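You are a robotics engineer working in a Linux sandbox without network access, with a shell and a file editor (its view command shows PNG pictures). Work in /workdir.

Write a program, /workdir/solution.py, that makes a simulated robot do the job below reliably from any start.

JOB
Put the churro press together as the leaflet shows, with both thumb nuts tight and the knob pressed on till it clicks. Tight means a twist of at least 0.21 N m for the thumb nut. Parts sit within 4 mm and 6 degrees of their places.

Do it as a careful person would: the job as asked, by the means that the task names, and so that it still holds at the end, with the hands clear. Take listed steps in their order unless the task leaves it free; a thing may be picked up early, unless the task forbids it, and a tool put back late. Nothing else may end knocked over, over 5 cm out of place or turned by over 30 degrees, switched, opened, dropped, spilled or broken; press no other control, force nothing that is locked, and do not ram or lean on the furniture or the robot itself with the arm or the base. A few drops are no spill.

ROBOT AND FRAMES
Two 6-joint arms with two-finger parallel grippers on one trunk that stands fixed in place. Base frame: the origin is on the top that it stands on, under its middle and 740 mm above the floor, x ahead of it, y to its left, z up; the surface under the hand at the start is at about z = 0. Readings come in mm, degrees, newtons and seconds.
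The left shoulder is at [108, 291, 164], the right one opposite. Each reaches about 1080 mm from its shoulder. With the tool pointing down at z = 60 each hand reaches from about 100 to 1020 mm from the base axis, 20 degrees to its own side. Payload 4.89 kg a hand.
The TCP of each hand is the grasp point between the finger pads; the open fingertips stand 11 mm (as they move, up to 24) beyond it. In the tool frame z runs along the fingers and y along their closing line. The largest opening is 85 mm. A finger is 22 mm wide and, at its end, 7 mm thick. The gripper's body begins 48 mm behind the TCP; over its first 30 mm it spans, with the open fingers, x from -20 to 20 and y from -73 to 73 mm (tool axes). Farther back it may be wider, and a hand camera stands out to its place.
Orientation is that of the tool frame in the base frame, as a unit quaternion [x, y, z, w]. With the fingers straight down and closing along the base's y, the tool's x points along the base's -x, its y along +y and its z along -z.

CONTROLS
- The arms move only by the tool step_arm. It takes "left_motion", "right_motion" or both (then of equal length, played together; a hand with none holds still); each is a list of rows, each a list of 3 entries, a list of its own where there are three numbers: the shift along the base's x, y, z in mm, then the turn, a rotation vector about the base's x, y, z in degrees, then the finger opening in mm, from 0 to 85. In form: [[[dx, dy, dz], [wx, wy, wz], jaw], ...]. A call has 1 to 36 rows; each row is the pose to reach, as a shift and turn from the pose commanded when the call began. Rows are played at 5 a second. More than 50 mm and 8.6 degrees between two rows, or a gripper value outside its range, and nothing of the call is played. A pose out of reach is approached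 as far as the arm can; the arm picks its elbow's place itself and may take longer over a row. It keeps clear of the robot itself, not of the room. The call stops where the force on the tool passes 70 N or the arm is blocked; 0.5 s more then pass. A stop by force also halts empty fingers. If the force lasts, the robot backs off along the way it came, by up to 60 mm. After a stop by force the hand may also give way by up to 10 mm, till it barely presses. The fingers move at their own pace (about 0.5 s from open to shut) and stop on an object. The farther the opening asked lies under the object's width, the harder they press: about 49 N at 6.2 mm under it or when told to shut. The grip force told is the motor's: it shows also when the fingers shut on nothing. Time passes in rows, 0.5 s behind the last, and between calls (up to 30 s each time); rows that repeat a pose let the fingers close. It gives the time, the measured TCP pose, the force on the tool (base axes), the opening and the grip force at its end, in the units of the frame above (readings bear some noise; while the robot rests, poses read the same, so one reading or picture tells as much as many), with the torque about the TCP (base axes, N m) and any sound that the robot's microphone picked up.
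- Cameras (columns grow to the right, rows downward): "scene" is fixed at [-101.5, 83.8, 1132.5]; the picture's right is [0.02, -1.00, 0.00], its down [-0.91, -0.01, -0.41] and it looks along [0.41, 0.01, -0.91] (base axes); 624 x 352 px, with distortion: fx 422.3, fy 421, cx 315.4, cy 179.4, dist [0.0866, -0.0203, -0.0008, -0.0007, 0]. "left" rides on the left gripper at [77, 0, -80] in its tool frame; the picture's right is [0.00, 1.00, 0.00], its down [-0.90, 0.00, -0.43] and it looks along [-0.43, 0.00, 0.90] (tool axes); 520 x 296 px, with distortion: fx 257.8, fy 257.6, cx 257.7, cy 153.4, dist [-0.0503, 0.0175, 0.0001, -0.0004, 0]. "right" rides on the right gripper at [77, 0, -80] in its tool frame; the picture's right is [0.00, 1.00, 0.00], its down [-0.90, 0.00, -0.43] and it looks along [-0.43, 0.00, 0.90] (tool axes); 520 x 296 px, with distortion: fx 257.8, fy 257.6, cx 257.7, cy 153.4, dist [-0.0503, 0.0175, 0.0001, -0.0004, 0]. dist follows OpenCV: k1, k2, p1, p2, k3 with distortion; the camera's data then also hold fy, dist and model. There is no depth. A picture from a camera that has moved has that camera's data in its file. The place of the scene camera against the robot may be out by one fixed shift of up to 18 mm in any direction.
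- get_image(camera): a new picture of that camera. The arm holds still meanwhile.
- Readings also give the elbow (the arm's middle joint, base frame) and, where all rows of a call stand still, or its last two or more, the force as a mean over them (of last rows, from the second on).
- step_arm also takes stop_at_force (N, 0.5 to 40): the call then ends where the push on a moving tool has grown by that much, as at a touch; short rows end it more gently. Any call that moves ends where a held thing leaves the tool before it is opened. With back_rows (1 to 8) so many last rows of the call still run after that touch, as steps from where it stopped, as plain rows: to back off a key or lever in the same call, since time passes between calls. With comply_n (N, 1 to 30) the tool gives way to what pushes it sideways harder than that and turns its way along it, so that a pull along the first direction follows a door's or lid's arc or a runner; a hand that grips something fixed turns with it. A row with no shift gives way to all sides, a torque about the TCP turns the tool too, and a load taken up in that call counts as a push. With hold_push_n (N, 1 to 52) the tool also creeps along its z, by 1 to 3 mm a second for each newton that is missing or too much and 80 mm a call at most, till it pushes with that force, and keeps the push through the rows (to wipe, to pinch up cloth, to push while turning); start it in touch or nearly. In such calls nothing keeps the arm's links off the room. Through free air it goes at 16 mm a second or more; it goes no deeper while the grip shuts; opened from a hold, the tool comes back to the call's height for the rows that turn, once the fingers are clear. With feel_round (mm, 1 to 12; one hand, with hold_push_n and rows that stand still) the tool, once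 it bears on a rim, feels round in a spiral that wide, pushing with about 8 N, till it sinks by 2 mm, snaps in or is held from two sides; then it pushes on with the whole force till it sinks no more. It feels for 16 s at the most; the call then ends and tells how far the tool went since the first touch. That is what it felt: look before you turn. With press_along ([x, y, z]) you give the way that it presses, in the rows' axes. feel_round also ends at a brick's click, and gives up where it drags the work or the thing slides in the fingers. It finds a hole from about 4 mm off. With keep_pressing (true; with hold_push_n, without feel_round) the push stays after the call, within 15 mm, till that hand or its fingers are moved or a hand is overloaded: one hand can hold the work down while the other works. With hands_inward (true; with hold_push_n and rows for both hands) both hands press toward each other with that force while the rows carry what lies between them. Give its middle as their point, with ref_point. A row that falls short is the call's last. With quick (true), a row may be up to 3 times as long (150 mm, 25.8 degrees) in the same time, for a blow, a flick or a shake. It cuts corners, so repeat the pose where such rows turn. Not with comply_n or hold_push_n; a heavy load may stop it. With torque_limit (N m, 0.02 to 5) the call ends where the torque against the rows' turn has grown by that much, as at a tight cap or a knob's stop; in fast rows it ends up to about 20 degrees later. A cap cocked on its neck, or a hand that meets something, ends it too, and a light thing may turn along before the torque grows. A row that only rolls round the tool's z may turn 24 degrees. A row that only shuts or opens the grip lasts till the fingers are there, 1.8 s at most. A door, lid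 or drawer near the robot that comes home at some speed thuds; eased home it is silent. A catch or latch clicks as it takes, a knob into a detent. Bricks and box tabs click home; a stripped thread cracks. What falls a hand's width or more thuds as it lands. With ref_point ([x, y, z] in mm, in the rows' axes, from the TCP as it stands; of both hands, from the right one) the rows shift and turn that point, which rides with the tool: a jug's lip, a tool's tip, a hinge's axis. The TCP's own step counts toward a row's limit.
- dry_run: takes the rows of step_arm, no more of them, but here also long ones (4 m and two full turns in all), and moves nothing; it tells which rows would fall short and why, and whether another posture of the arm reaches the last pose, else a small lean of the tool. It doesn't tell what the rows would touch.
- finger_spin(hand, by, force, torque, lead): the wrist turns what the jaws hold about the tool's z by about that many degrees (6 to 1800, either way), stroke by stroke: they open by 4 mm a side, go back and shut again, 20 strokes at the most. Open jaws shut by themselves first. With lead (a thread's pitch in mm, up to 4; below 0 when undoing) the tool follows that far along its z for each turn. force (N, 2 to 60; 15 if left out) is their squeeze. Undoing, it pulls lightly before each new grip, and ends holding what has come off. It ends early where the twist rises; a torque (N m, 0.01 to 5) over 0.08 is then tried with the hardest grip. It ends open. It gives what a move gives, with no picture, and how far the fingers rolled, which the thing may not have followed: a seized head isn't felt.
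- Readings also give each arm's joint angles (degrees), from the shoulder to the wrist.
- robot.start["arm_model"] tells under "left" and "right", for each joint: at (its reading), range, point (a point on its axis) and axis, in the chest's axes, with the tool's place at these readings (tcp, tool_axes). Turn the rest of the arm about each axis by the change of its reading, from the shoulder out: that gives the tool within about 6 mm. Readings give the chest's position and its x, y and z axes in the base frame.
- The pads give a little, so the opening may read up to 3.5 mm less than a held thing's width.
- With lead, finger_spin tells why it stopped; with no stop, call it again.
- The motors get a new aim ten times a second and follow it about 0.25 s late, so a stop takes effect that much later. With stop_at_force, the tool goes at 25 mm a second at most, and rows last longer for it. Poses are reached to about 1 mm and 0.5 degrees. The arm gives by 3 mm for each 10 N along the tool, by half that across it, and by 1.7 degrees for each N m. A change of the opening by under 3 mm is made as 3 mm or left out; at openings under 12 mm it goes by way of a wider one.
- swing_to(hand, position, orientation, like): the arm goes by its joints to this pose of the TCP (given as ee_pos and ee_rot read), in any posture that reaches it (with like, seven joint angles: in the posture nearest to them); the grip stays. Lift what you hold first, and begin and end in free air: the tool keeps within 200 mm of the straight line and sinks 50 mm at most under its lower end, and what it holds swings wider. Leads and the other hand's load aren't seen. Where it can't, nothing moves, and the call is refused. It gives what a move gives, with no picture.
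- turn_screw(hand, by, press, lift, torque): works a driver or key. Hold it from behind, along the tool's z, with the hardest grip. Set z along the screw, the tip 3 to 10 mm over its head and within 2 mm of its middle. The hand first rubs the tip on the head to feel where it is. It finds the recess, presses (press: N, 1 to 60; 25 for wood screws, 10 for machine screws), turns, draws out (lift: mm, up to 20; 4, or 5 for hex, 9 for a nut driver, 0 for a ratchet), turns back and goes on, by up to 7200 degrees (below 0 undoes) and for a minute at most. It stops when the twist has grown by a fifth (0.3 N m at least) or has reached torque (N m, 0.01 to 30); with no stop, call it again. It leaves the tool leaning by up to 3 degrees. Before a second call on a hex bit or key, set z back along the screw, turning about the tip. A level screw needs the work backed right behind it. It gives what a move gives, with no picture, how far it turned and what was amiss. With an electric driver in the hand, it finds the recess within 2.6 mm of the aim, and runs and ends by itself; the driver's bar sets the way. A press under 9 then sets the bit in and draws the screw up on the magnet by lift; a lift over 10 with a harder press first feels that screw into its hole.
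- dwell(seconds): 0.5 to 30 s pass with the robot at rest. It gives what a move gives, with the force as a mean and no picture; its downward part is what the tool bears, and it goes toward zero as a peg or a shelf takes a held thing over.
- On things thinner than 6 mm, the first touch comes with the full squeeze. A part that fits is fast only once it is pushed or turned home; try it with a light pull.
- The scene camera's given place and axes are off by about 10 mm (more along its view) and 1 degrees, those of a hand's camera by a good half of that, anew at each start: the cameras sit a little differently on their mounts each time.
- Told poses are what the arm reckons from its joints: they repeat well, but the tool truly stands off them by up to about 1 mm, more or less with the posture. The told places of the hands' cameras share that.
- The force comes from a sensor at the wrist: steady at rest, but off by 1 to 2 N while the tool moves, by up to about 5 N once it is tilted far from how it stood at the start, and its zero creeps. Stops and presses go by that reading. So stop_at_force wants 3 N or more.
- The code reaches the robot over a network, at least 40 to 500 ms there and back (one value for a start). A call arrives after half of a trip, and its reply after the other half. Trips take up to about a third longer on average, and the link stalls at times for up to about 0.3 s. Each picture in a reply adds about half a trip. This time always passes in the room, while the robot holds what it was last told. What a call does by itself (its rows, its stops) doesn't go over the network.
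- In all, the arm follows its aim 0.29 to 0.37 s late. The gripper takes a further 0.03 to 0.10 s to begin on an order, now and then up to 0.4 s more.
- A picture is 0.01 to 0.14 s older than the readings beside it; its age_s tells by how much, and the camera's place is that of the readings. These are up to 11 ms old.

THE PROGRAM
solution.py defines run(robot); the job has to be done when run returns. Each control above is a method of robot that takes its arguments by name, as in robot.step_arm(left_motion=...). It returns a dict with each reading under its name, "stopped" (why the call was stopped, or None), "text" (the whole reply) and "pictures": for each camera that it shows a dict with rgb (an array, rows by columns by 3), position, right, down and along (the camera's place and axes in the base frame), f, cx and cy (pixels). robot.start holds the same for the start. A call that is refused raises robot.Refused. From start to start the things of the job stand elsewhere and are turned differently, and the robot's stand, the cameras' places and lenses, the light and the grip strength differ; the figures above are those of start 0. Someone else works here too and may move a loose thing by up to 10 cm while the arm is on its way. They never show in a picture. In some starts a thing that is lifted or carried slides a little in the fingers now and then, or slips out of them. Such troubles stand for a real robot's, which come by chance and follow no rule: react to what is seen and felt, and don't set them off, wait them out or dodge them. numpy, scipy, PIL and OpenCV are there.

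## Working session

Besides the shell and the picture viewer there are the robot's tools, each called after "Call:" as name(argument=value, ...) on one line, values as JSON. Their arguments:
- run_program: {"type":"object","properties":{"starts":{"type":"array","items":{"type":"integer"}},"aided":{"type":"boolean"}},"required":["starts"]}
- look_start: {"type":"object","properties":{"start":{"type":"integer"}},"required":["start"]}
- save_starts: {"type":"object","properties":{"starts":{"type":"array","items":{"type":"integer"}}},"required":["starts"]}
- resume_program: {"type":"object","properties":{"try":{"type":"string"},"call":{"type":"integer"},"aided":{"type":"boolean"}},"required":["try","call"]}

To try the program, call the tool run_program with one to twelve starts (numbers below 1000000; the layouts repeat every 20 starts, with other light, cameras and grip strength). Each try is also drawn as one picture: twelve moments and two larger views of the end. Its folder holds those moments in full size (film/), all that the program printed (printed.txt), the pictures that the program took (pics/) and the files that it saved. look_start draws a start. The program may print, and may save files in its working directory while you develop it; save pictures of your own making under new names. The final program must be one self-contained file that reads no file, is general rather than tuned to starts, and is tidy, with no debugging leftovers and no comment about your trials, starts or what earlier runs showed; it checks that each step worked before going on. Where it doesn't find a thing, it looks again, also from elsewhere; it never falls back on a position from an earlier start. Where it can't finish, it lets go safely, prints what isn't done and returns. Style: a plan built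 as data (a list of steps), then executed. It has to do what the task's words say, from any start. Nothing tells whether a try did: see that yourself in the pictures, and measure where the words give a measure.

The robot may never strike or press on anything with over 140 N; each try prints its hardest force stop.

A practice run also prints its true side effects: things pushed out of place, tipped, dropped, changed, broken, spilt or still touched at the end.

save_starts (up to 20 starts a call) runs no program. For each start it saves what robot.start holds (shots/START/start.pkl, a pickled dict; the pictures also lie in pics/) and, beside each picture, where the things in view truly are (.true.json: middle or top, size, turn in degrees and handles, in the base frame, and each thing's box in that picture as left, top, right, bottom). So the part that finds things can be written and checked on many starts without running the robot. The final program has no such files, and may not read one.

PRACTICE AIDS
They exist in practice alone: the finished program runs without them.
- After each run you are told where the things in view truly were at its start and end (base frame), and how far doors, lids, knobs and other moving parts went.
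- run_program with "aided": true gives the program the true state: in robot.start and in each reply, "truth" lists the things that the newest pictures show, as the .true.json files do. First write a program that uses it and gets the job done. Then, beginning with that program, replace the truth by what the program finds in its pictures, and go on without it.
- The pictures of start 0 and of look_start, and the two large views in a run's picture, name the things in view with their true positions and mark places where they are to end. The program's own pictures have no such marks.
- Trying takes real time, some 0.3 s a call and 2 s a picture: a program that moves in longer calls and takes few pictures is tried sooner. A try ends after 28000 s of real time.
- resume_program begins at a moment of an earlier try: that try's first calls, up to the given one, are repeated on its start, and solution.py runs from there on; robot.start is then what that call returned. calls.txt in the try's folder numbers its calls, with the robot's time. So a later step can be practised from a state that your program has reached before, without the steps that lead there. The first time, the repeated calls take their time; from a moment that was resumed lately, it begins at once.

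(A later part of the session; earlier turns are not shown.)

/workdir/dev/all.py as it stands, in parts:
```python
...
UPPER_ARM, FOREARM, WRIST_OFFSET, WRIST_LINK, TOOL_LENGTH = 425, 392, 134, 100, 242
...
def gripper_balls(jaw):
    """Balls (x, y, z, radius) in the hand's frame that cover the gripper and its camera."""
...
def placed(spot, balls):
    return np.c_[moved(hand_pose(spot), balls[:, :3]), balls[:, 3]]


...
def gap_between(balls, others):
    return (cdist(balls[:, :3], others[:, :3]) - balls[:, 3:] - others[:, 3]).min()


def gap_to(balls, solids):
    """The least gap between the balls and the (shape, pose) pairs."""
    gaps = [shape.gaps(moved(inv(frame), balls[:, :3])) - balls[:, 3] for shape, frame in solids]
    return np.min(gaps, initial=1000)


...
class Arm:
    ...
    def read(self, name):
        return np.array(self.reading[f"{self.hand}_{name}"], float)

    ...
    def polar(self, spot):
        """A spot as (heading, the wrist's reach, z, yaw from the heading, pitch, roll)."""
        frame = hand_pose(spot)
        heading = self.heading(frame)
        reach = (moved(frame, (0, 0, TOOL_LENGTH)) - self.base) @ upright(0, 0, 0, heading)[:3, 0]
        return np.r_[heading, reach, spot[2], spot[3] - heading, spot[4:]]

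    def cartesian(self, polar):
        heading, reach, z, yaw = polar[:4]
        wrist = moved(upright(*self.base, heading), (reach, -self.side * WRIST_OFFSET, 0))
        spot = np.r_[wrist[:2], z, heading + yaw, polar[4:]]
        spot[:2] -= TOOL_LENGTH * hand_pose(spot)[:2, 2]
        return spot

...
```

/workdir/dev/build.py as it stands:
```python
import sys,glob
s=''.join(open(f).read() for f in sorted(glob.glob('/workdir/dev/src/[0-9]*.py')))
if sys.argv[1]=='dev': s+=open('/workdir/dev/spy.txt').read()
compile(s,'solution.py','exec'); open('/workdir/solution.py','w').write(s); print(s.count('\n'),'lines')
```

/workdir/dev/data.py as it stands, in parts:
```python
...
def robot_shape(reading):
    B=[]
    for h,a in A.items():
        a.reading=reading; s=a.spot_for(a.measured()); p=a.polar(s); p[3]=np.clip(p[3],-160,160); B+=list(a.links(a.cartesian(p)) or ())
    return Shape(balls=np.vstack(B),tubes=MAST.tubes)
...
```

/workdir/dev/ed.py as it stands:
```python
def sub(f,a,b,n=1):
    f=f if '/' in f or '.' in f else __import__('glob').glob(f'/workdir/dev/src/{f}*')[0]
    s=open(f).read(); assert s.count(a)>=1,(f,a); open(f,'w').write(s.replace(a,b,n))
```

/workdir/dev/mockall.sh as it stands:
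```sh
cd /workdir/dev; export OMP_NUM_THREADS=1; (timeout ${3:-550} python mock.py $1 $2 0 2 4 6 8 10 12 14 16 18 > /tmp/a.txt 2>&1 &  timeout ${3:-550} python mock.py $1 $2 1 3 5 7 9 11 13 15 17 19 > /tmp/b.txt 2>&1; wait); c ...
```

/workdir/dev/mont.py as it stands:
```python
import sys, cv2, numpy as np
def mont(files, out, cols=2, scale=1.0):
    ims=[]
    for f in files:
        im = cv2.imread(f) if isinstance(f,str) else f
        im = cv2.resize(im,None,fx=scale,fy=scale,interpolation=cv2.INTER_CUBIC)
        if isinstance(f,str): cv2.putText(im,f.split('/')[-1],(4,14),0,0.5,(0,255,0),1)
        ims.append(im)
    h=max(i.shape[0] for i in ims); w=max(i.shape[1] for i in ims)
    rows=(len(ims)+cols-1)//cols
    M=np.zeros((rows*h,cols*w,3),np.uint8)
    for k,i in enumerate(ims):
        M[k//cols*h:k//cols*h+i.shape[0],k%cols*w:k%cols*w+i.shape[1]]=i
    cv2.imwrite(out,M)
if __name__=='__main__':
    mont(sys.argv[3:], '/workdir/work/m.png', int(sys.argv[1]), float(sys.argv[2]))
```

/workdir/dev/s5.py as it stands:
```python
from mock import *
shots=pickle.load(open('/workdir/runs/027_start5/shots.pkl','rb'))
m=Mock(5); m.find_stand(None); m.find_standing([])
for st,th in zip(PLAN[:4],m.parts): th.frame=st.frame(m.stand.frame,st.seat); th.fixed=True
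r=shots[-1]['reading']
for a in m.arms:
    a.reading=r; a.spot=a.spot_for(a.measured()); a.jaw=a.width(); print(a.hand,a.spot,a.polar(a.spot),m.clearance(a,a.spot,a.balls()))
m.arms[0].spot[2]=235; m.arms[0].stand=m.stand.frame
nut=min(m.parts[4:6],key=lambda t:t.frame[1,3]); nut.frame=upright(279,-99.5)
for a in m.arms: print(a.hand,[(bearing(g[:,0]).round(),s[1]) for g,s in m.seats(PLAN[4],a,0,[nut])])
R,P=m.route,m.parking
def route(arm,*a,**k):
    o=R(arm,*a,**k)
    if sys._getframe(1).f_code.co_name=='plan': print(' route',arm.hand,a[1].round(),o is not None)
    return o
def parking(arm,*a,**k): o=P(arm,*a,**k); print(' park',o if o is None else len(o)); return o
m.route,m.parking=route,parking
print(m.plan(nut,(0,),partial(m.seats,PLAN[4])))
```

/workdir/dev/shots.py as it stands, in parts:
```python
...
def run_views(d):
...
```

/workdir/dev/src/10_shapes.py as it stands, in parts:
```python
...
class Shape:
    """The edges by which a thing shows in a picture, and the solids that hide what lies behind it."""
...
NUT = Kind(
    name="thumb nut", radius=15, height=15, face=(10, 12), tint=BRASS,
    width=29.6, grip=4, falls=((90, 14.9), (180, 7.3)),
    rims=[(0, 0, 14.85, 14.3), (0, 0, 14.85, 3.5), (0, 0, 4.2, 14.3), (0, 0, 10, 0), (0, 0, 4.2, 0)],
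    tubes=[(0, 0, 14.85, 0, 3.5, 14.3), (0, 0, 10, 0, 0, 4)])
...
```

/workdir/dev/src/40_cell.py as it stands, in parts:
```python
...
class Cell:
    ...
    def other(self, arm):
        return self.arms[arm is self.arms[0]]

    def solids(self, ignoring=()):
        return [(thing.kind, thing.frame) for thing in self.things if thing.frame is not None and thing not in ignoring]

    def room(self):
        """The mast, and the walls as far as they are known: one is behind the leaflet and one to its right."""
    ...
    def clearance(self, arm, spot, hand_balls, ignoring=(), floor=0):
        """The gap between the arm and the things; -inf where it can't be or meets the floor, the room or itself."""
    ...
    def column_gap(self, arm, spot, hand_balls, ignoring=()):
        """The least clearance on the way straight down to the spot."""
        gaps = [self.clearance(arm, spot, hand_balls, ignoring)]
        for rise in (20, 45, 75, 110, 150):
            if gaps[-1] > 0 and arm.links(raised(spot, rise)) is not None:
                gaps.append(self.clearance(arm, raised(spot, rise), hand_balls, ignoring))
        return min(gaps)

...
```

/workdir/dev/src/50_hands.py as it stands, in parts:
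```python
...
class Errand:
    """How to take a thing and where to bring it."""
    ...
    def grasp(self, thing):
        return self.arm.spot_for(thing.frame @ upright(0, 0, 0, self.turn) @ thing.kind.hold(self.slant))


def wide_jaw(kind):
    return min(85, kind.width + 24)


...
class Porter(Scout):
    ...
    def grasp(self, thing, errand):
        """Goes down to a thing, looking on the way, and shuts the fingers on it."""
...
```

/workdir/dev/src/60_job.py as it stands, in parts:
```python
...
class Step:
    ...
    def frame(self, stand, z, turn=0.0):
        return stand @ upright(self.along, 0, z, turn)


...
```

```bash
cd /workdir/dev; cat mock.py; cat spy.txt; cat shots.py; cat load.py
```

```text
from load import *
import load, traceback, dataclasses
SH={'star nozzle':NOZZLE,'press barrel':BARREL,'plunger':PLUNGER,'yoke bar':YOKE,'thumb nut':NUT,'plunger knob':KNOB,'wooden ring':RING}
L=pickle.load(open('/workdir/work/layouts.pkl','rb'))
class Robot:
    class Refused(Exception): pass
    def __init__(s,start):
        s.start=dict(start); s.state=dict(start); s.calls=0; s.rows=0; s.width={}; s.touch=None
    def step_arm(s,**kw):
        h='left' if 'left_motion' in kw else 'right'; rows=kw[h+'_motion']; s.calls+=1; s.rows+=len(rows)
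        assert 1<=len(rows)<=36
        p=np.zeros(3); r=Rotation.identity()
        for d,w,j in rows:
            q=Rotation.from_rotvec(w,degrees=True); a=(q*r.inv()).as_rotvec(degrees=True)
            roll=norm(np.subtract(d,p))<1 and norm(a[:2])<0.5
            assert norm(np.subtract(d,p))<=50 and (norm(a)<=8.6 or roll and norm(a)<24),(d,p,a)
            p=np.array(d); r=q
        st=dict(s.state); st[h+'_ee_pos']=np.add(st[h+'_ee_pos'],p); st[h+'_ee_rot']=(r*Rotation.from_quat(st[h+'_ee_rot'])).as_quat()
        st[h+'_grip_width']=max(rows[-1][2],s.width.get(h,0)); st['text']=''; st['stopped']=None
        s.state=st; return st
class Mock(Job):
    def __init__(s,n,seed=0,p=0):
        s.lay=L[n]; super().__init__(Robot(s.lay['start'])); s.log=[]; s.pics=0; s.p=p; s.rng=np.random.default_rng(n+100*seed); s.true={}; s.dropped=set(); s.busy=False
    def look(s,arm): s.pics+=1
    def find_stand(s,views): s.stand.frame=s.lay['stand']
    def find_standing(s,views):
        s.log.append(f'views{len(views)}')
        lf=[t for t in s.lay['T'] if t['name']=='leaflet']
        s.leaflet.frame=upright(*lf[0]['centre'][:2],0,lf[0]['yaw']) if lf else upright(-176,74,0,90)
        for t in s.lay['T']:
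            if t['name'] in SH:
                th=next(x for x in s.things if x.kind is SH[t['name']] and x.frame is None); th.frame=upright(*t['centre'][:2],0,t['yaw'])
    def calibrate_closely(s,arm):
        point=moved(s.stand.frame,(0,0,90)); d=310 if s.parts[2].fixed else 265
        v=list(s.look_from(arm,[s.aimed(arm,point,d,*l) for l in ((-100, 0), (-20, -20), (30, 10), (110, -10), (0, 0))])); s.log.append(f'cal{arm.hand[0]}{len(v)}'); arm.stand=s.stand.frame
    def search(s,thing):
        n=len(list(next(s.lookouts(thing.last_seen)))); solids=s.solids(); thing.frame=s.true[thing]
        s.log.append(f'seek{n}+{len(s.close_views(thing.kind.middle(thing.frame),205+thing.kind.height/2,solids))}')
    def sight(s,arm,thing,doubt): s.robot.width[arm.hand]=thing.kind.width; s.pics+=1
    def check_grip(s,arm): s.pics+=1
    def grasp(s,thing,e):
        s.log.append(f'{thing.kind.name[-4:]}:{e.arm.hand[0]}'+(f'/{e.slant}' if e.slant else '')+('P' if e.parking else '')); super().grasp(thing,e)
    def let_go(s,arm):
        s.true[arm.load]=arm.measured()@arm.grip; s.robot.width[arm.hand]=0; super().let_go(arm)
    def shove(s,thing):
        f=thing.frame; m=thing.kind.middle(f)
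        if not super().shove(thing): return False
        d=thing.last_seen-m
        if not thing.kind.round and lean_of(f)>45 and abs(d@f[:3,2])>0.5*norm(d): f=upright(*(f[:3,3]+0.3*d)[:2],0,bearing(f[:,0]))
        else: f=pose(d*0.7)@f
        f=pose((0,0,-lowest(hull_balls(thing.kind,f))+3*(abs(moved(inv(s.stand.frame),thing.kind.middle(f))[:2])<PLATE[:2]).all()))@f
        s.true[thing]=f; s.log.append(f'shove{d[:2].round()}'); return True
    def put_down(s,arm,goal):
        s.log.append(f'->{goal[:2,3].round()}l{lean_of(goal):.0f}')
        s.travel(arm, raised(arm.spot_for(goal @ inv(arm.grip)), 30)); arm.feel_to(arm.spot_for(goal @ inv(arm.grip))); s.let_go(arm)
    def insert(s,arm,step,turn):
        thing=arm.load; kind=thing.kind; goal=arm.spot_for(step.frame(arm.stand, step.hover, turn) @ inv(arm.grip))
        if thing not in s.dropped and s.rng.random()<s.p:
            s.dropped.add(thing); path=s.route(arm,arm.spot,goal,arm.balls()); path=s.kept_low(arm,path); k=s.rng.integers(len(path)); arm.play(through([arm.spot,*path[:k+1]],30))
            for _ in range(200):
                rests=kind.rests(); f=upright(*(arm.spot[:2]+s.rng.normal(0,35,2)),0,s.rng.uniform(0,360))@rests[s.rng.integers(1,len(rests))]
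                pts=np.vstack([moved(f,kind.hull()),moved(f,[(0,0,z) for z in np.linspace(0,kind.height,8)])]); b=np.c_[pts,np.zeros(len(pts))]
                if gap_to(b+(0,0,3.5,0),s.solids()+s.room())>0 and (abs(moved(inv(s.stand.frame),kind.middle(f))[:2])>(66,35)).any() and min(norm(pts[:,:2]-a.base[:2],axis=1).min() for a in s.arms)>66: break
            else: raise RuntimeError('no place')
            if (abs(moved(inv(s.stand.frame),kind.middle(f))[:2])<PLATE[:2]).all(): f=pose((0,0,3))@f
            s.true[thing]=f; s.robot.width[arm.hand]=0; s.log.append(f'DROP{moved(inv(s.stand.frame),kind.middle(f))[:2].round()}l{lean_of(f):.0f}'); arm.set_jaw(arm.jaw)
        s.travel(arm, goal)
        arm.feel_to(arm.spot_for(step.frame(arm.stand, step.catches[-1], turn) @ inv(arm.grip))); s.robot.width[arm.hand]=0; return arm.stand
    def inspect(s,step,thing,views,stand,doubt):
        if doubt>2: s.log.append(f'press{len(views)}'); s.lose(thing,thing.frame[:3,3]); raise Setback('not there')
        thing.fixed=True
    def rearrange(s,step,thing):
        s.true[thing]=thing.frame
        try: super().rearrange(step,thing)
        except Setback as e:
            if 'neither' in str(e): raise GiveUp(str(e))
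            raise
def go(n,seed=0,p=0):
    t=time.time(); m=Mock(n,seed,p)
    try:
        m.survey()
        for st in PLAN: m.carry_out(dataclasses.replace(st,fasten=None))
        m.withdraw(); res='ok'
    except (GiveUp,Setback,RuntimeError) as e: res=f'FAIL {e}'
    print(n,seed,res,f'{time.time()-t:.0f}s c{m.robot.calls} r{m.robot.rows} p{m.pics}',' '.join(m.log),flush=True); return m
if __name__=='__main__':
    for n in sys.argv[3:]: go(int(n),int(sys.argv[1]),float(sys.argv[2]))


# ================================================================ development wrapper
import sys, pickle, time, traceback
np.set_printoptions(precision=1, suppress=True, linewidth=220)


class Spy:
    def __init__(s, r):
        s.r = r; s.start = r.start; s.Refused = r.Refused; s.shots = []; s.last = r.start; s.truth = r.start.get('truth'); s.n = 0

    def __getattr__(s, name):
        def call(**kw):
            out = getattr(s.r, name)(**kw); s.n += 1
            if name == 'get_image':
                c = kw['camera']; s.truth = out.get('truth')
                s.shots.append(dict(out['pictures'][c], cam=c, call=s.n, truth=s.truth, reading={k: v for k, v in s.last.items() if k not in ('pictures', 'truth', 'text', 'arm_model')}))
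                print(f"  #{s.n} pic {len(s.shots) - 1} {c}")
            elif name != 'dry_run':
                s.last = out; s.truth_now = out.get('truth'); h = kw.get('hand') or ('left' if 'left_motion' in kw else 'right')
                ex = {k: v for k, v in out.items() if k not in ('stopped', 'text', 't', 'truth', 'pictures') and not k.startswith(('left_', 'right_', 'chest', 'left joints', 'right joints', 'stopped in', 'head pan'))}
                print(f"  #{s.n} {out['t']} {h[0]} n{len(kw.get(h + '_motion', ()))}", {k: v for k, v in kw.items() if 'motion' not in k} or '', out[h + '_ee_pos'], 'F', out[h + '_contact_force'], 'T', out[h + '_wrist_torque'], 'w', out[h + '_grip_width'], out[h + '_grip_force'], (out['stopped'] or '')[:70], ex or '')
            return out
        return call


NAMES = {'nozzle': 'star nozzle', 'barrel': 'press barrel', 'yoke': 'yoke bar', 'knob': 'plunger knob'}


def _true(job, kind, frame):
    T = [t for t in job.robot.truth or () if t['name'] == NAMES.get(kind.name, kind.name)]
    if not T or frame is None: return T and [(t['centre'], t['tilt']) for t in T]
    m = kind.middle(frame); t = min(T, key=lambda t: norm(t['centre'] - m))
    return f"err {m - t['centre']} tilt {t['tilt']} yaw {t['yaw']}"


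def _f(frame):
    return None if frame is None else f"{frame[:3, 3]} y{bearing(frame[:, 0]):.1f} l{lean_of(frame):.1f}"


def _trace(owner, name, before=None, after=None):
    inner = owner[name] if isinstance(owner, dict) else getattr(owner, name)

    def outer(*a, **k):
        if before: print(name.upper(), before(*a, **k))
        t = time.process_time(); out = inner(*a, **k); t = time.process_time() - t
        if after: print(name.upper(), after(out, *a, **k), f'[{t:.0f}s]' if t > 3 else '')
        return out
    if isinstance(owner, dict): owner[name] = outer
    else: setattr(owner, name, outer)


_trace(globals(), 'calibrate', after=lambda o, views, *a, **k: f"{views[0].hand} {len(views)} {o[0]} {_f(o[1].frame)} merit {o[1].merit:.2f} n{o[1].count}")
_trace(Scout, 'find_standing', after=lambda o, job, views: f"{len(views)} views\n" + '\n'.join(f"    {getattr(t.kind, 'name', '-')} {_f(t.frame)}" for t in job.things))
_trace(Scout, 'find_lying', after=lambda o, job, thing, views: f"{thing.kind.name} {len(views)} views {_f(thing.frame)} {_true(job, thing.kind, thing.frame)}")
_trace(Scout, 'lose', before=lambda job, thing, near: f"{thing.kind.name} {near[:3]}")
_trace(Porter, 'sight', after=lambda o, job, arm, thing, *a, **k: f"{thing.kind.name} {_true(job, thing.kind, thing.frame)}")
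_trace(Porter, 'check_grip', after=lambda o, job, arm, *a, **k: f"{_f(arm.grip)} nominal {inv(arm.load.kind.hold())[2, 3]:.1f} lean {lean_of(arm.measured() @ arm.grip):.0f} {_true(job, arm.load.kind, arm.measured() @ arm.grip)}")
_trace(Porter, 'plan', after=lambda e, job, thing, *a, **k: f"{thing.kind.name} " + ('none' if e is None else f"{e.arm.hand} turn {e.turn} slant {e.slant} goal {_f(e.goal)} park {len(e.parking)}"))
_trace(Porter, 'shove', after=lambda o, job, thing: f"{thing.kind.name} {o}")
_trace(Porter, 'put_down', before=lambda job, arm, goal: _f(goal))
_trace(Job, 'insert', before=lambda job, arm, step, turn: f"{step.words} {turn:.0f}", after=lambda o, job, arm, *a: f"bears at {_f(arm.measured() @ arm.grip)} stand {_f(o)}")
_trace(Job, 'inspect', after=lambda o, job, step, thing, *a: f"{thing.kind.name} {_f(thing.frame)} fixed {thing.fixed} {_true(job, thing.kind, thing.frame)}")
_refine, _recognise = refine, recognise


def refine(views, shape, *a, **k):
    m = _refine(views, shape, *a, **k)
    if sys._getframe(1).f_code.co_name in ('check_grip', 'align'): print(f"   fit {getattr(shape, 'name', 'stand')} {_f(m.frame)} merit {m.merit:.2f} n{m.count}")
    return m


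def recognise(views, kind, *a, **k):
    m = _recognise(views, kind, *a, **k)
    if sys._getframe(1).f_code.co_name in ('sight', 'inspect', 'find_knocked'): print(f"   rec {kind.name} {_f(m.frame)} merit {m.merit:.2f} n{m.count}")
    return m


_identify = identify


def identify(views, kind, *a, **k):
    m = _identify(views, kind, *a, **k)
    if sys._getframe(1).f_code.co_name == 'find_lying': print(f"   idn {kind.name} {len(views)} views {_f(m.frame)} merit {m.merit:.2f} n{m.count}")
    return m


_run = run


def run(robot):
    real = sys.stdout; sys.stdout = open('log.txt', 'w', buffering=1); spy = Spy(robot)
    try: _run(spy)
    except Exception: traceback.print_exc(file=sys.stdout); print('CRASH', file=real)
    finally:
        sys.stdout.close(); sys.stdout = real; pickle.dump(spy.shots, open('shots.pkl', 'wb'))
        print(''.join(l for l in open('log.txt') if l.startswith(('Setback', 'Stop'))), 'done', sum(l.startswith('Done') for l in open('log.txt')))
from data import *
import re
def run_views(d):
    S=pickle.load(open(f'/workdir/runs/{d}/shots.pkl','rb')); E={h:np.zeros(6) for h in A}; out=[]; lines=open(f'/workdir/runs/{d}/log.txt').read().split('\n'); cur=None
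    for l in lines:
        m=re.match(r'CALIBRATE (\w+) \d+ \[(.*?)\].*merit (\S+)',l)
        if m and float(m[3])>.45: E=dict(E); E[m[1]]=np.array(m[2].split(),float)
        m=re.match(r'  #\d+ pic (\d+)',l)
        if m:
            s=S[int(m[1])]; cur=dict(i=int(m[1]),shot=s,E=E,lines=[],truth=s['truth']); out.append(cur)
        elif cur is not None: cur['lines'].append(l)
    return out
def view_of(c):
    s=c['shot']; return View(s,s['cam'],s['reading'][s['cam']+'_grip_width'],c['E'],robot_shape(s['reading']))
def held(c):
    for l in c['lines']:
        if l.startswith('  #'): break
        if l.startswith('CHECK_GRIP'):
            n=[x for x in c['lines'] if x.startswith('REFINE')][0][7:].split(' [')[0]; return n,l
KINDS={k.name:k for k in (NOZZLE,BARREL,PLUNGER,YOKE,NUT,KNOB,RING)}
def frame_of(line):
    m=re.search(r'\[(.*?)\] y(\S+) l(\S+)',line); p=np.array(m[1].split(),float); y,l=float(m[2]),float(m[3])
    return upright(*p,y+(180 if l>90 else 0))@pose(turn=(0,l,0))
def kind_in(line): return next(k for n,k in KINDS.items() if n in line)
def show(run,pics,tag='rec',zoom=1,k=0,full=True):
    V=run_views(run); ims=[]
    for i in pics:
        c=V[i]; ls=[l for l in c['lines'] if l.strip().startswith(tag)]
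        items=[(kind_in(ls[k]),frame_of(ls[k]))] if ls else []
        ims.append(overlay(view_of(c),items,zoom=zoom,full=full))
    return ims
M='/workdir/work/m.png'
import glob, pickle, sys, time, numpy as np
np.set_printoptions(precision=2,suppress=True,linewidth=200)
exec(compile(''.join(open(f).read() for f in sorted(glob.glob('/workdir/dev/src/[0-9]*.py'))),'/workdir/dev/all.py','exec'))
open('/workdir/dev/all.py','w').write(''.join(open(f).read() for f in sorted(glob.glob('/workdir/dev/src/[0-9]*.py'))))
from mont import mont
def overlay(view, items, zoom=3, pad=12, full=False):
    pts=[]
    for shape,frame,*bl in items:
        p,t=view.outline(shape,frame,*bl); pts.append(view.pixels(moved(inv(view.camera())@frame,p)))
    uv=np.vstack(pts) if pts else np.zeros((0,2))
    if full or not len(uv): lo=np.zeros(2,int); hi=view.size
    else: lo=np.maximum(uv.min(0)-pad,0).astype(int); hi=(uv.max(0)+pad).astype(int)
    im=cv2.resize((view.image[lo[1]:hi[1],lo[0]:hi[0],::-1]*255).astype(np.uint8),None,fx=zoom,fy=zoom,interpolation=cv2.INTER_CUBIC)
    for u in (uv-lo+.5)*zoom-.5: cv2.circle(im,tuple(np.round(u).astype(int)),1 if zoom>1.5 else 0,(0,255,0),-1)
    return im
```

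```bash
cd /workdir/dev; export OMP_NUM_THREADS=1; cat >> s5.py <<'EOF'
a=m.arms[1]
print('stand',m.stand.frame[:3,3],'leaflet',m.leaflet.frame[:3,3])
def why(arm,spot,hb):
    links,hand=arm.links(spot),placed(spot,hb)
    if links is None: return 'nolinks'
    balls=np.vstack([np.vstack(links[1:])+(0,0,0,8),hand])
    return np.array([gap_between(hand,np.vstack(links[:5]))-25,gap_between(np.vstack(links[5:]),np.vstack(links[:3]))-33,gap_to(balls,m.room()[:1])+4,gap_to(balls,m.room()[1:])+4,gap_to(balls,m.solids())]).round()
for reach in (200,300,380,430):
  for h in (114,100,85,70,50,20):
    s=a.cartesian(np.r_[h,reach,480,a.polar(a.spot)[3],0,0]); print(reach,h,s[:2].round(),why(a,s,a.balls()))
EOF
python s5.py 2>&1 | cut -c1-200 | tail -60; grep -n "r n" /workdir/runs/027_start5/log.txt | tail -12 | cut -c1-150
```

```text
left [279.4  -99.7   58.9  -53.64  -5.07   0.13] [-53.44 569.61  58.9   -0.19  -5.07   0.13] 33.51696123045146
right [-236.2   -81.1   500.3    52.36    0.1    -0.31] [113.97 430.85 500.3  -61.61   0.1   -0.31] 36.18093491660872
left [(np.float64(-90.0), array([ 358.82,   48.89,  227.38, -139.93,    0.  ,    0.  ]))]
right [(np.float64(90.0), array([358.82,  48.89, 227.38,  40.07,   0.  ,   0.  ]))]
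 route right [ 279. -100.  235.   30.    0.    0.] False
 route right [ 279. -100.  235.   45.    0.    0.] False
 route right [ 279. -100.  235.   15.    0.    0.] False
 route right [ 279. -100.  235.   60.    0.    0.] False
 route right [ 279. -100.  235.    0.    0.    0.] False
 route right [ 279. -100.  235.   75.    0.    0.] False
 route right [ 279. -100.  235.  -15.    0.    0.] False
 route right [ 279. -100.  235.   90.    0.    0.] False
None
stand [358.76 100.89   0.44] leaflet [643. 100.   0.]
200 114 [-144. -292.] [  98.  263.  218. -117.  332.]
200 100 [-107. -246.] [ 98. 263. 167. -99. 332.]
200 85 [ -56. -209.] [ 98. 263. 115. -74. 332.]
200 70 [   2. -186.] [ 98. 263.  98. -59. 332.]
200 50 [  86. -181.] [ 98. 263. 122. -15. 330.]
200 20 [ 202. -226.] [ 98. 263. 164.  88. 274.]
300 114 [-184. -200.] [ 98. 263. 149. -45. 332.]
300 100 [-124. -148.] [ 98. 263.  78. -21. 332.]
300 85 [ -47. -109.] [ 98. 263.  15.   4. 332.]
300 70 [ 37. -92.] [ 98. 263.  45.  15. 332.]
300 50 [ 150. -104.] [ 98. 263. 100.  45. 330.]
300 20 [ 296. -191.] [ 98. 263. 164. 115. 274.]
380 114 [-217. -127.] [ 98. 263.  79.  20. 332.]
380 100 [-138.  -69.] [ 98. 263.  18.  49. 332.]
380 85 [-40. -30.] [ 98. 263. -52.  74. 332.]
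380 70 [ 64. -17.] [ 98. 263.  -5.  82. 332.]
380 50 [202. -43.] [ 98. 263. 125. 100. 283.]
380 20 [ 371. -164.] [ 98. 263. 164. 139. 274.]
430 114 [-237.  -82.] [ 98. 263.  35.  63. 332.]
430 100 [-147.  -20.] [ 98. 263.   9.  95. 332.]
430 85 [-36.  20.] [ 98. 263. -64. 121. 332.]
430 70 [81. 30.] [ 98. 263.   5. 126. 332.]
430 50 [234.  -4.] [ 98. 263. 154. 136. 254.]
430 20 [ 418. -147.] [ 98. 263. 164. 155. 261.]
74:  #41 112.4 r n21 {'stop_at_force': 5} [399.6, 260.7, 137.3] F [-1.1, -0.3, 1.1] T [0.07, -0.15, 0.02] w 9.9 44.8 stopped in row 15 (right hand): t
75:  #42 113.8 r n2  [399.6, 260.7, 137.2] F [-1.0, -0.2, 0.6] T [0.06, -0.12, 0.01] w 21.8 0.0  
76:  #43 117.4 r n13 {'stop_at_force': 12} [399.9, 260.8, 202.5] F [0.0, -0.5, 0.3] T [0.09, 0.02, 0.0] w 21.8 0.1  
77:  #44 118.9 r n2  [399.9, 260.7, 202.4] F [-0.2, -0.3, 0.2] T [0.07, -0.02, -0.01] w 33.7 0.0  
78:  #45 121.2 r n7 {'stop_at_force': 12} [400.3, 261.3, 236.8] F [-0.8, -0.2, -0.3] T [0.04, -0.11, 0.0] w 33.7 0.2  
80:  #46 127.4 r n18  [131.7, -99.0, 359.9] F [-1.1, -0.6, -0.1] T [0.12, -0.14, 0.02] w 33.7 0.1  
148:  #85 224.0 r n11  [323.4, 105.6, 392.3] F [-0.8, -1.5, -0.1] T [0.24, -0.11, 0.03] w 33.7 0.1  
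149:  #86 232.1 r n36 {'stop_at_force': 6.0} [323.7, 105.8, 211.9] F [-0.6, -0.9, 0.7] T [0.16, -0.05, 0.05] w 33.7 0.1  
150:  #87 233.7 r n4 {'stop_at_force': 6.0} [323.7, 105.9, 191.9] F [-0.7, -1.0, 0.3] T [0.16, -0.06, 0.04] w 33.7 0.1  
152:  #89 238.7 r n16  [129.0, -98.7, 360.0] F [-1.1, -1.0, 0.2] T [0.17, -0.15, 0.02] w 33.7 0.1  
276:  #149 373.5 r n18  [-236.5, -81.1, 500.3] F [-0.7, -1.4, -0.5] T [0.23, -0.08, 0.01] w 33.7 0.1  
1344:  #755 2028.1 r n3  [-223.7, -108.4, 440.2] F [0.7, -2.3, -0.6] T [0.36, 0.08, 0.01] w 33.7 0.0  
```

```bash
cd /workdir/dev; export OMP_NUM_THREADS=1; cat > s6.py <<'EOF'
exec(open('s5.py').read().split("R,P=m.route")[0])
a=m.arms[0]
for turn in range(0,360,45):
    e=Errand(a,turn,0,wide_jaw(NUT)); g=e.grasp(nut)
    links=a.links(g)
    print(turn,g.round(),m.column_gap(a,g,gripper_balls(e.jaw),[nut]), None if links is None else [round(gap_to(l,m.solids([nut]))) for l in links], None if links is None else [round(gap_to(l,m.room())) for l in links])
for t in m.things: print(getattr(t.kind,'name',''),t.frame[:3,3])
EOF
python s6.py | cut -c1-220
```

```text
left [279.4  -99.7   58.9  -53.64  -5.07   0.13] [-53.44 569.61  58.9   -0.19  -5.07   0.13] 33.51696123045146
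right [-236.2   -81.1   500.3    52.36    0.1    -0.31] [113.97 430.85 500.3  -61.61   0.1   -0.31] 36.18093491660872
left [(np.float64(-90.0), array([ 358.82,   48.89,  227.38, -139.93,    0.  ,    0.  ]))]
right [(np.float64(90.0), array([358.82,  48.89, 227.38,  40.07,   0.  ,   0.  ]))]
0 [ 279. -100.   28.    0.    0.    0.] 0.25190403951990703 [164, 210, 284, 343, 10, 8, 106, 103] [308, 225, 140, 117, 264, 168, 168, 205]
45 [ 279. -100.   28.   45.    0.    0.] 0.25190403951990703 [164, 210, 284, 343, 10, 8, 106, 103] [308, 225, 140, 117, 264, 168, 168, 205]
90 [ 279. -100.   28.   90.    0.    0.] 0.25190403951990703 [164, 210, 284, 343, 10, 8, 106, 103] [308, 225, 140, 117, 264, 168, 168, 205]
135 [ 279. -100.   28. -225.    0.    0.] -inf None None
180 [ 279. -100.   28. -180.    0.    0.] 0.25190403951990703 [164, 210, 284, 343, 10, 8, 106, 103] [308, 225, 140, 117, 264, 168, 168, 205]
225 [ 279. -100.   28. -135.    0.    0.] 0.25190403951990703 [164, 210, 284, 343, 10, 8, 106, 103] [308, 225, 140, 117, 264, 168, 168, 205]
270 [ 279. -100.   28.  -90.    0.    0.] 0.25190403951990703 [164, 210, 284, 343, 10, 8, 106, 103] [308, 225, 140, 117, 264, 168, 168, 205]
315 [ 279. -100.   28.  -45.    0.    0.] 0.25190403951990703 [164, 210, 284, 343, 10, 8, 106, 103] [308, 225, 140, 117, 264, 168, 168, 205]
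 [358.76 100.89   0.44]
 [643. 100.   0.]
wooden ring [280. 270.   0.]
nozzle [358.76 100.89  56.44]
barrel [358.76 100.89  79.44]
plunger [358.76 100.89  79.44]
yoke [358.76 100.89 179.44]
thumb nut [279.  -99.5   0. ]
thumb nut [438. -10.   0.]
knob [197.  82.   0.]
```

```bash
cd /workdir/dev; export OMP_NUM_THREADS=1; python - <<'EOF'
from ed import sub
sub('30','''MAST = Shape(tubes=[(0, 0, 50, 0, 0, 140), (-55, 0, 35, 0, 0, 1200)])
''','''MAST = Shape(tubes=[(0, 0, 50, 0, 0, 140), (-55, 0, 35, 0, 0, 1200)])
INWARD = 72                         # how far an arm may swing towards the mast
''')
sub('30','''        if twist > 168 or reach @ ahead < 40 or not 135 < span < UPPER_ARM + FOREARM - 12:
''','''        if twist > 168 or self.side * heading < -INWARD or reach @ ahead < 40 or not 135 < span < FULL_STRETCH:
''')
sub('30','''MAST = Shape(''','''FULL_STRETCH = UPPER_ARM + FOREARM - 12
MAST = Shape(''')
sub('40','''            if other.side * (here[0] + turn) > -60 and self.clearance(other, spot, other.balls(), ignoring) > 12:
''','''            if self.clearance(other, spot, other.balls(), ignoring) > 12:
''')
EOF
cat e2.py; python e2.py '027*' 2>&1 | cut -c1-200
```

```text
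from shots import *
import glob,os
NM={'nozzle':'star nozzle','barrel':'press barrel','yoke':'yoke bar','knob':'plunger knob'}
for d in sorted(glob.glob('/workdir/runs/'+sys.argv[1])):
    V=run_views(os.path.basename(d))
    for j,c in enumerate(V):
        ls=[l for l in c['lines'] if l.strip().startswith('idn')]
        if not ls: continue
        k=kind_in(ls[0]); f=frame_of(ls[0]); n=int(re.search(r'(\d) views',ls[0])[1]); vs=[view_of(x) for x in V[j-n+1:j+1]]
        T=[t for x in V[j-n+1:j+1] for t in x['truth'] if t['name']==NM.get(k.name,k.name)]
        t=min(T,key=lambda t:norm(k.middle(f)-t['centre'])) if T else None
        t0=time.time(); m=identify(vs,k,k.middle(f),[],(0.1,0.3,0.3)); t1=time.time(); p=propped(vs,k,m,[])
        print(d[-7:],c['i'],k.name,f'l{lean_of(m.frame):.0f} m{m.merit:.2f}', '' if p is m else f'propped l{lean_of(p.frame):.0f} m{p.merit:.2f}', t and (t['tilt'],k.middle(p.frame)-t['centre']),f'{t1-t0:.0f}+{time.time()-t1:.0f}s',flush=True)
_start0 36 plunger l0 m0.69  (0, array([-0.56, -0.  , -0.5 ])) 3+1s
_start1 40 barrel l90 m0.53  (90, array([-0.83, -0.92, -0.6 ])) 2+0s
_start1 47 barrel l90 m0.55  (90, array([-0.79, -1.11, -0.6 ])) 2+0s
_start1 57 barrel l90 m0.68  (90, array([ 2.3 , -1.58,  0.4 ])) 2+0s
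_start1 72 barrel l90 m0.67  (90, array([ 0.41, -1.07,  0.4 ])) 2+0s
Traceback (most recent call last):
  File "/workdir/dev/e2.py", line 9, in <module>
    k=kind_in(ls[0]); f=frame_of(ls[0]); n=int(re.search(r'(\d) views',ls[0])[1]); vs=[view_of(x) for x in V[j-n+1:j+1]]
                                                                                       ~~~~~~~^^^
  File "/workdir/dev/shots.py", line 14, in view_of
    s=c['shot']; return View(s,s['cam'],s['reading'][s['cam']+'_grip_width'],c['E'],robot_shape(s['reading']))
                                                                                    ~~~~~~~~~~~^^^^^^^^^^^^^^
  File "/workdir/dev/data.py", line 8, in robot_shape
    return Shape(balls=np.vstack(B),tubes=MAST.tubes)
                       ~~~~~~~~~^^^
ValueError: need at least one array to concatenate
```

```bash
cd /workdir/dev; export OMP_NUM_THREADS=1; cat data.py; python - <<'EOF'
from shots import *
V=run_views('027_start1')
for c in V[70:100:3]:
    r=c['shot']['reading']; print(c['i'],r['left_ee_pos'],r['right_ee_pos'],r['left_joint angles'][0],r['right_joint angles'][0])
EOF
```

```text
from load import *
class Rb: start=pickle.load(open('/workdir/shots/0/start.pkl','rb'))
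A={h:Arm(Rb,h) for h in ('left','right')}
def robot_shape(reading):
    B=[]
    for h,a in A.items():
        a.reading=reading; s=a.spot_for(a.measured()); p=a.polar(s); p[3]=np.clip(p[3],-160,160); B+=list(a.links(a.cartesian(p)) or ())
    return Shape(balls=np.vstack(B),tubes=MAST.tubes)
def survey(n,reach=(260,)):
    d=glob.glob(f'/workdir/runs/*_start{100+n}')[0]; S=pickle.load(open(d+'/shots.pkl','rb'))
    E={h:np.zeros(6) for h in A}; T={}
    for s in S:
        for t in s['truth']: T[t['name'],round(t['centre'][0]/20),round(t['centre'][1]/20)]=t
    V=[View(s,s['cam'],s['reading'][s['cam']+'_grip_width'],E,robot_shape(s['reading'])) for s in S if s['cam']!='scene' and s['tag'][0] in reach]
    T=list(T.values())
    return V,E,T
def calibrated(n,reach=(260,)):
    V,E,T=survey(n,reach); e,st=pickle.load(open(f'/workdir/work/cal{n}.pkl','rb')); E.update(e)
    if not any(t['name']=='wooden ring' for t in T): T.append(dict(name='wooden ring',centre=[st[0,3]-80,st[1,3]+170,10],yaw=0,tilt=0))
    return V,E,T,st
SH={'star nozzle':NOZZLE,'press barrel':BARREL,'plunger':PLUNGER,'yoke bar':YOKE,'thumb nut':NUT,'plunger knob':KNOB,'wooden ring':RING}
70 [-14.9, 208.0, 359.6] [139.8, 75.6, 169.9] 73.0 65.4
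73 [-14.9, 208.0, 359.6] [118.8, 109.5, 235.2] 73.0 69.0
76 [-14.9, 208.0, 359.6] [114.9, 109.4, 184.4] 73.0 69.5
79 [10.9, 201.2, 499.6] [120.8, 33.7, 301.4] 65.8 65.4
82 [-91.9, 255.0, 499.4] [144.8, 72.8, 169.2] 95.6 64.6
85 [-91.9, 255.0, 499.4] [163.2, 97.8, 77.9] 95.7 55.9
88 [-91.9, 255.0, 499.4] [163.9, 120.0, 111.5] 95.6 65.1
91 [-91.9, 255.0, 499.4] [159.3, 110.4, 87.5] 95.6 65.0
94 [-91.9, 255.0, 499.4] [360.5, 150.8, 218.0] 95.6 50.2
97 [-91.9, 255.0, 499.4] [240.8, -10.1, 139.5] 95.7 48.9
```

```bash
cd /workdir/dev; export OMP_NUM_THREADS=1; python - <<'EOF'
from ed import sub
sub('30','INWARD = 72 ','INWARD = 80 ')
sub('data.py','def robot_shape(reading):\n    B=[]','def robot_shape(reading):\n    B=[np.array([[0,0,0,1.]])]')
EOF
python e2.py '027*' 2>&1 | cut -c1-200
```

```text
_start0 36 plunger l0 m0.69  (0, array([-0.56, -0.  , -0.5 ])) 3+1s
_start1 40 barrel l90 m0.53  (90, array([-0.83, -0.92, -0.6 ])) 2+0s
_start1 47 barrel l90 m0.55  (90, array([-0.79, -1.11, -0.6 ])) 2+0s
_start1 57 barrel l90 m0.68  (90, array([ 2.3 , -1.58,  0.4 ])) 2+0s
_start1 72 barrel l90 m0.67  (90, array([ 0.41, -1.07,  0.4 ])) 2+0s
_start1 83 barrel l90 m0.65  (90, array([-0.08, -1.1 , -0.6 ])) 2+0s
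_start1 110 yoke l0 m0.83  (0, array([1.1 , 0.13, 0.  ])) 3+0s
_start1 138 knob l99 m0.68  (99, array([ 0.15, -0.39,  0.  ])) 3+0s
_start1 146 knob l99 m0.68  (99, array([ 0.05, -0.18,  0.  ])) 3+0s
_start1 155 knob l99 m0.66  (99, array([0.58, 0.22, 0.  ])) 3+0s
_start1 166 knob l99 m0.73  (99, array([ 0.86, -0.39, -0.  ])) 3+0s
_start1 183 knob l180 m0.74  (180, array([0.46, 0.82, 0.  ])) 3+1s
_start1 194 knob l65 m0.68  (65, array([1.56, 0.21, 0.  ])) 3+0s
_start1 209 knob l180 m0.75  (180, array([0.17, 0.62, 0.  ])) 3+1s
_start1 220 knob l65 m0.68  (65, array([1.54, 0.75, 0.  ])) 3+0s
_start4 24 nozzle l180 m0.73  None 2+1s
_start4 34 nozzle l45 m0.71  (45, array([-0.05,  0.65,  0.  ])) 2+0s
_start4 61 plunger l0 m0.73  (0, array([-0.43, -0.14, -0.5 ])) 3+1s
_start4 71 plunger l96 m0.51 propped l91 m0.63 (88, array([-0.37,  0.4 , -4.75])) 3+0s
_start4 80 plunger l96 m0.53 propped l91 m0.67 (88, array([-0.04,  0.6 , -4.71])) 3+0s
_start4 91 plunger l96 m0.62  (96, array([-1.02,  0.42, -0.  ])) 3+0s
_start4 98 plunger l96 m0.60  (96, array([-0.28, -0.07,  0.  ])) 3+0s
_start4 105 plunger l96 m0.60  (96, array([-0.95,  0.15,  0.  ])) 3+0s
_start4 116 plunger l96 m0.60  (96, array([-0.18, -0.77,  0.  ])) 3+0s
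_start5 62 thumb nut l0 m0.75  (0, array([ 0.14,  0.39, -0.5 ])) 1+1s
_start5 141 thumb nut l180 m0.67  None 1+1s
_start5 152 thumb nut l90 m0.41  (90, array([-0.47,  0.6 , -0.1 ])) 1+0s
_start5 167 thumb nut l0 m0.77  (0, array([-0.36, -0.29, -0.5 ])) 1+1s
_start6 28 barrel l0 m0.78  (0, array([-0.2 , -0.85,  0.  ])) 2+1s
_start6 57 thumb nut l0 m0.74  (0, array([-0.34, -0.31, -0.5 ])) 1+1s
_start7 62 thumb nut l0 m0.76  (0, array([ 1.04, -0.55, -0.5 ])) 1+1s
```

```bash
cd /workdir/dev; export OMP_NUM_THREADS=1; grep -v "^  #\|^   rec\|^   fit\|^    " /workdir/runs/027_start1/log.txt | awk '/Done: second/{f=1} f' | cut -c1-170 | head -90
```

```text
Done: second thumb nut tight
PLAN knob left turn 300 slant 0 goal [360.1 150.5 232.3] y-44.8 l0.0 park 19 
SIGHT knob err [ 0.4 -1.   0. ] tilt 0 yaw 8.0 
SIGHT knob err [-0.1  0.2  0. ] tilt 0 yaw 8.0 
SIGHT knob err [-0.2  0.4  0. ] tilt 0 yaw 8.0 
LOSE knob [ 209.8 -194.6   17. ]
CHECK_GRIP [ -0.9   0.  -36.1] y-0.0 l0.0 nominal -37.1 lean 0 err [-0.5  1.4  1.4] tilt 0 yaw 8.0 
INSERT knob pressed onto the rod -135
Setback: the knob slipped out of the fingers
LOSE knob [335.6  -7.6 127.2]
   idn knob 3 views [313.5 -38.6  14.5] y92.5 l78.0 merit 0.51 n239
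FIND_LYING knob 3 views [313.5 -38.6  14.5] y92.5 l78.0 err [-1.2 -3.  -1. ] tilt 99 yaw -84.0 [29s]
PLAN knob right turn 0 slant 75 goal [308.7 -59.1   8.8] y37.6 l65.0 park 0 
SIGHT knob err [  1.3 -10.9  -1. ] tilt 99 yaw -84.0 
LOSE knob [315.3 -29.9  18. ]
Setback: the knob is not where it was
   idn knob 3 views [312.8 -38.7  14.5] y92.1 l78.0 merit 0.48 n238
FIND_LYING knob 3 views [312.8 -38.7  14.5] y92.1 l78.0 err [-1.8 -3.1 -1. ] tilt 99 yaw -84.0 [34s]
PLAN knob right turn 180 slant -65 goal [320.9 -49.7   0. ] y37.6 l0.0 park 0 
SIGHT knob err [-1.7 -0.4 -1. ] tilt 99 yaw -84.0 
SIGHT knob err [-2.4 -4.7 -1. ] tilt 99 yaw -84.0 
SIGHT knob err [-3.1 -2.9 -1. ] tilt 99 yaw -84.0 
LOSE knob [310.9 -21.9  18. ]
Setback: the fingers missed the knob
   idn knob 3 views [312.2 -43.5  14.5] y91.4 l78.0 merit 0.49 n239
FIND_LYING knob 3 views [312.2 -43.5  14.5] y91.4 l78.0 err [-1.2 -2.9 -1. ] tilt 99 yaw -76.0 [29s]
PLAN knob left turn 180 slant -95 goal [331.5 -60.8   8.8] y-46.5 l65.0 park 12 
SIGHT knob err [ 0.9 -4.3 -1. ] tilt 99 yaw -76.0 
SIGHT knob err [-2.  -0.1 -1. ] tilt 99 yaw -76.0 
SIGHT knob err [-1.8 -2.2 -1. ] tilt 99 yaw -76.0 
LOSE knob [311.2 -26.2  18. ]
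CHECK_GRIP [ 20.2  -0.2 -16.5] y-0.0 l73.6 nominal -37.1 lean 57 err [-0.9 -2.4 -0.9] tilt 99 yaw -75.0 
PUT_DOWN [331.5 -60.8   8.8] y-46.5 l65.0
CHECK_GRIP [ 20.6  -0.  -16.7] y-0.0 l73.6 nominal -37.1 lean 65 err [ 1.3 -2.6 -0.7] tilt 94 yaw -21.0 
LOSE knob [320.7 -49.9  18.2]
   idn knob 3 views [304.2 -51.6  14.5] y5.8 l78.0 merit 0.44 n217
FIND_LYING knob 3 views [304.2 -51.6  14.5] y5.8 l78.0 err [-1.2  0.1 -1. ] tilt 99 yaw -26.0 [29s]
PLAN knob right turn 0 slant 35 goal [320.9 -49.7   0. ] y37.6 l0.0 park 0 
SIGHT knob err [ 0.2 -0.3 -1. ] tilt 99 yaw -26.0 
SIGHT knob err [ 0.9 -2.3 -1. ] tilt 99 yaw -26.0 
SIGHT knob err [ 1.9 -3.8 -1. ] tilt 99 yaw -26.0 
LOSE knob [323.9 -53.8  18. ]
CHECK_GRIP [-15.7  -0.8 -32.2] y-0.0 l35.0 nominal -37.1 lean 78 err [-1.3 -2.2  0. ] tilt 100 yaw -26.0 
PUT_DOWN [320.9 -49.7   0. ] y37.6 l0.0
CHECK_GRIP [-11.   -0.8 -34.5] y-0.1 l14.4 nominal -37.1 lean 21 err [-0.6 -1.5 -1.7] tilt 123 yaw -103.0 
PLAN knob right turn 0 slant 0 goal [360.1 150.5 232.3] y45.2 l0.0 park 0 
SIGHT knob err [-4.4  4.9  0. ] tilt 180 yaw -73.0 
SIGHT knob err [-5.4 -0.7  0. ] tilt 180 yaw -73.0 
SIGHT knob err [-4.6 -6.2  0. ] tilt 180 yaw -73.0 
Setback: the right arm stopped in row 2 (right hand): the held thing left the tool; the commanded pose is now the measured one
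PLAN knob right turn 330 slant 0 goal [360.1 150.5 232.3] y45.2 l0.0 park 0 
SIGHT knob err [-4.5  0.   0. ] tilt 180 yaw -76.0 
SIGHT knob err [-5.2 -0.7  0. ] tilt 180 yaw -76.0 
SIGHT knob err [-7.4 -2.5  0. ] tilt 180 yaw -76.0 
LOSE knob [325.6 -68.5  17. ]
Setback: the fingers missed the knob
   idn knob 3 views [333.4 -66.2  34. ] y180.0 l180.0 merit 0.74 n237
FIND_LYING knob 3 views [333.4 -66.2  34. ] y180.0 l180.0 err [0.4 0.8 0. ] tilt 180 yaw -75.0 [30s]
PLAN knob right turn 45 slant 125 goal [307.7 -59.8  14.5] y37.6 l78.0 park 0 [5s]
SIGHT knob err [ 1.6 -0.2  0. ] tilt 180 yaw -75.0 
SIGHT knob err [ 1.6 -0.5  0. ] tilt 180 yaw -75.0 
SIGHT knob err [ 1.8 -0.2  0. ] tilt 180 yaw -75.0 
LOSE knob [334.8 -67.2  17. ]
CHECK_GRIP [-14.4  -0.   -5.4] y180.0 l125.0 nominal -37.1 lean 180 err [-0.2  0.2 -1.2] tilt 180 yaw -75.0 
PUT_DOWN [307.7 -59.8  14.5] y37.6 l78.0
CHECK_GRIP [-13.8  -0.   -6.2] y180.0 l125.0 nominal -37.1 lean 78 err [1.8 1.3 0.4] tilt 78 yaw -72.0 
LOSE knob [320.8 -48.8  17.9]
   idn knob 3 views [301.7 -61.6   8.8] y39.5 l65.0 merit 0.67 n218
FIND_LYING knob 3 views [301.7 -61.6   8.8] y39.5 l65.0 err [1.6 0.2 0. ] tilt 65 yaw -95.0 [27s]
PLAN knob right turn 0 slant 35 goal [320.9 -49.7   0. ] y37.6 l0.0 park 0 
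SIGHT knob err [1.3 0.3 0. ] tilt 65 yaw -95.0 
SIGHT knob err [1.9 0.4 0. ] tilt 65 yaw -95.0 
SIGHT knob err [2.1 1.2 0. ] tilt 65 yaw -95.0 
LOSE knob [314.1 -50.8  16. ]
CHECK_GRIP [-14.2  -0.2 -33.5] y0.0 l35.0 nominal -37.1 lean 65 err [ 1.   0.8 -0.8] tilt 65 yaw -94.0 
PUT_DOWN [320.9 -49.7   0. ] y37.6 l0.0
CHECK_GRIP [-14.9  -0.3 -32.6] y0.0 l35.0 nominal -37.1 lean 0 err [1.2 0.5 1. ] tilt 1 yaw -120.0 
PLAN knob right turn 30 slant 0 goal [360.1 150.5 232.3] y45.2 l0.0 park 0 
SIGHT knob err [0.9 0.3 0. ] tilt 0 yaw -120.0 
SIGHT knob err [0.8 0.5 0. ] tilt 0 yaw -120.0 
SIGHT knob err [1.  0.8 0. ] tilt 0 yaw -120.0 
LOSE knob [321.  -49.2  17. ]
CHECK_GRIP [ -0.9  -0.  -37. ] y0.0 l0.0 nominal -37.1 lean 0 err [ 0.3  0.3 -0.1] tilt 0 yaw -120.0 
INSERT knob pressed onto the rod -45
Setback: the knob slipped out of the fingers
LOSE knob [330.3 -23.8 186.7]
   idn knob 3 views [440.1 -50.3  34. ] y180.0 l180.0 merit 0.74 n237
FIND_LYING knob 3 views [440.1 -50.3  34. ] y180.0 l180.0 err [0.1 0.7 0. ] tilt 180 yaw -81.0 [24s]
PLAN knob right turn 75 slant 125 goal [426.4 -57.4  14.5] y29.6 l78.0 park 0 [4s]
SIGHT knob err [ 0.7 -0.9  0. ] tilt 180 yaw -81.0 
```

```bash
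cd /workdir/dev; bash mockall.sh 0 0 560 200
```

```text
 1 0 0 ok 15s c154 r1363 p59 views10 call5 zzle:l rrel:lP nger:l yoke:r/-25P ->[ 179. -149.]l0 calr5 yoke:r  nut:lP  nut:rP knob:r
 1 2 0 ok 13s c135 r1211 p55 views10 call5 zzle:l rrel:lP nger:l calr5 yoke:r  nut:r  nut:r knob:r
 1 4 0 ok 19s c135 r1223 p55 views10 call5 zzle:l rrel:l nger:l yoke:lP calr5  nut:r  nut:r knob:r
 1 6 0 ok 27s c148 r1243 p54 views10 nger:l/-15 ->[345. 300.]l0 calr5 zzle:rP rrel:r nger:r yoke:r  nut:r  nut:r knob:r
 1 8 0 ok 12s c133 r1146 p55 views10 call5 zzle:l rrel:l nger:l yoke:lP  nut:lP  nut:l calr5 knob:r
 1 10 0 ok 15s c135 r1244 p55 views10 call5 zzle:lP rrel:l nger:l calr5 yoke:r  nut:lP  nut:rP knob:r
 1 12 0 ok 13s c134 r1171 p55 views10 call5 zzle:l rrel:l nger:l yoke:l  nut:l calr5  nut:r knob:r
 1 14 0 ok 12s c127 r1115 p50 views10 call5 zzle:l rrel:l nger:l yoke:l  nut:lP  nut:l knob:lP
 1 16 0 ok 13s c131 r1206 p55 views10 calr5 zzle:rP rrel:r nger:r call5 yoke:l  nut:rP  nut:lP knob:l
 1 18 0 ok 14s c136 r1191 p55 views10 call5 zzle:l rrel:l nger:l yoke:lP calr5  nut:r  nut:lP knob:rP
 1 1 0 ok 30s c153 r1403 p59 views10 calr5 zzle:r nger:l/-25P ->[122. 112.]l0 call5 rrel:l nger:rP yoke:r  nut:lP  nut:rP knob:lP
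 1 3 0 ok 15s c154 r1384 p59 views10 calr5 zzle:r rrel:r nger:rP yoke:r/-5 ->[ 161. -110.]l0 yoke:r call5  nut:l  nut:rP knob:lP
 1 5 0 ok 18s c152 r1323 p59 views10 nger:rP ->[399. 261.]l0 call5 zzle:l rrel:l nger:l yoke:lP  nut:lP calr5  nut:r knob:lP
 1 7 0 ok 12s c128 r1084 p50 views10 calr5 zzle:rP rrel:r nger:rP yoke:r  nut:r  nut:r knob:r
 1 9 0 ok 12s c135 r1147 p55 views10 call5 zzle:l rrel:l nger:l yoke:l  nut:lP calr5  nut:r knob:r
 1 11 0 ok 11s c128 r1073 p50 views10 call5 zzle:l rrel:l nger:l yoke:l  nut:lP  nut:l knob:l
 1 13 0 ok 14s c146 r1209 p54 views10 call5 zzle:l rrel:l nger:r/15P ->[339. 300.]l0 nger:lP yoke:l  nut:lP  nut:l knob:l
 1 15 0 ok 14s c135 r1190 p55 views10 calr5 zzle:r rrel:rP nger:r yoke:r  nut:r  nut:r call5 knob:lP
 1 17 0 ok 13s c135 r1166 p55 views10 call5 zzle:l rrel:l nger:l yoke:lP  nut:l calr5  nut:r knob:r
 1 19 0 ok 12s c133 r1166 p55 views10 call5 zzle:l rrel:l nger:l calr5 yoke:r  nut:r  nut:r knob:lP
```

```bash
cd /workdir/dev; python build.py dev
```

```text
1843 lines
```

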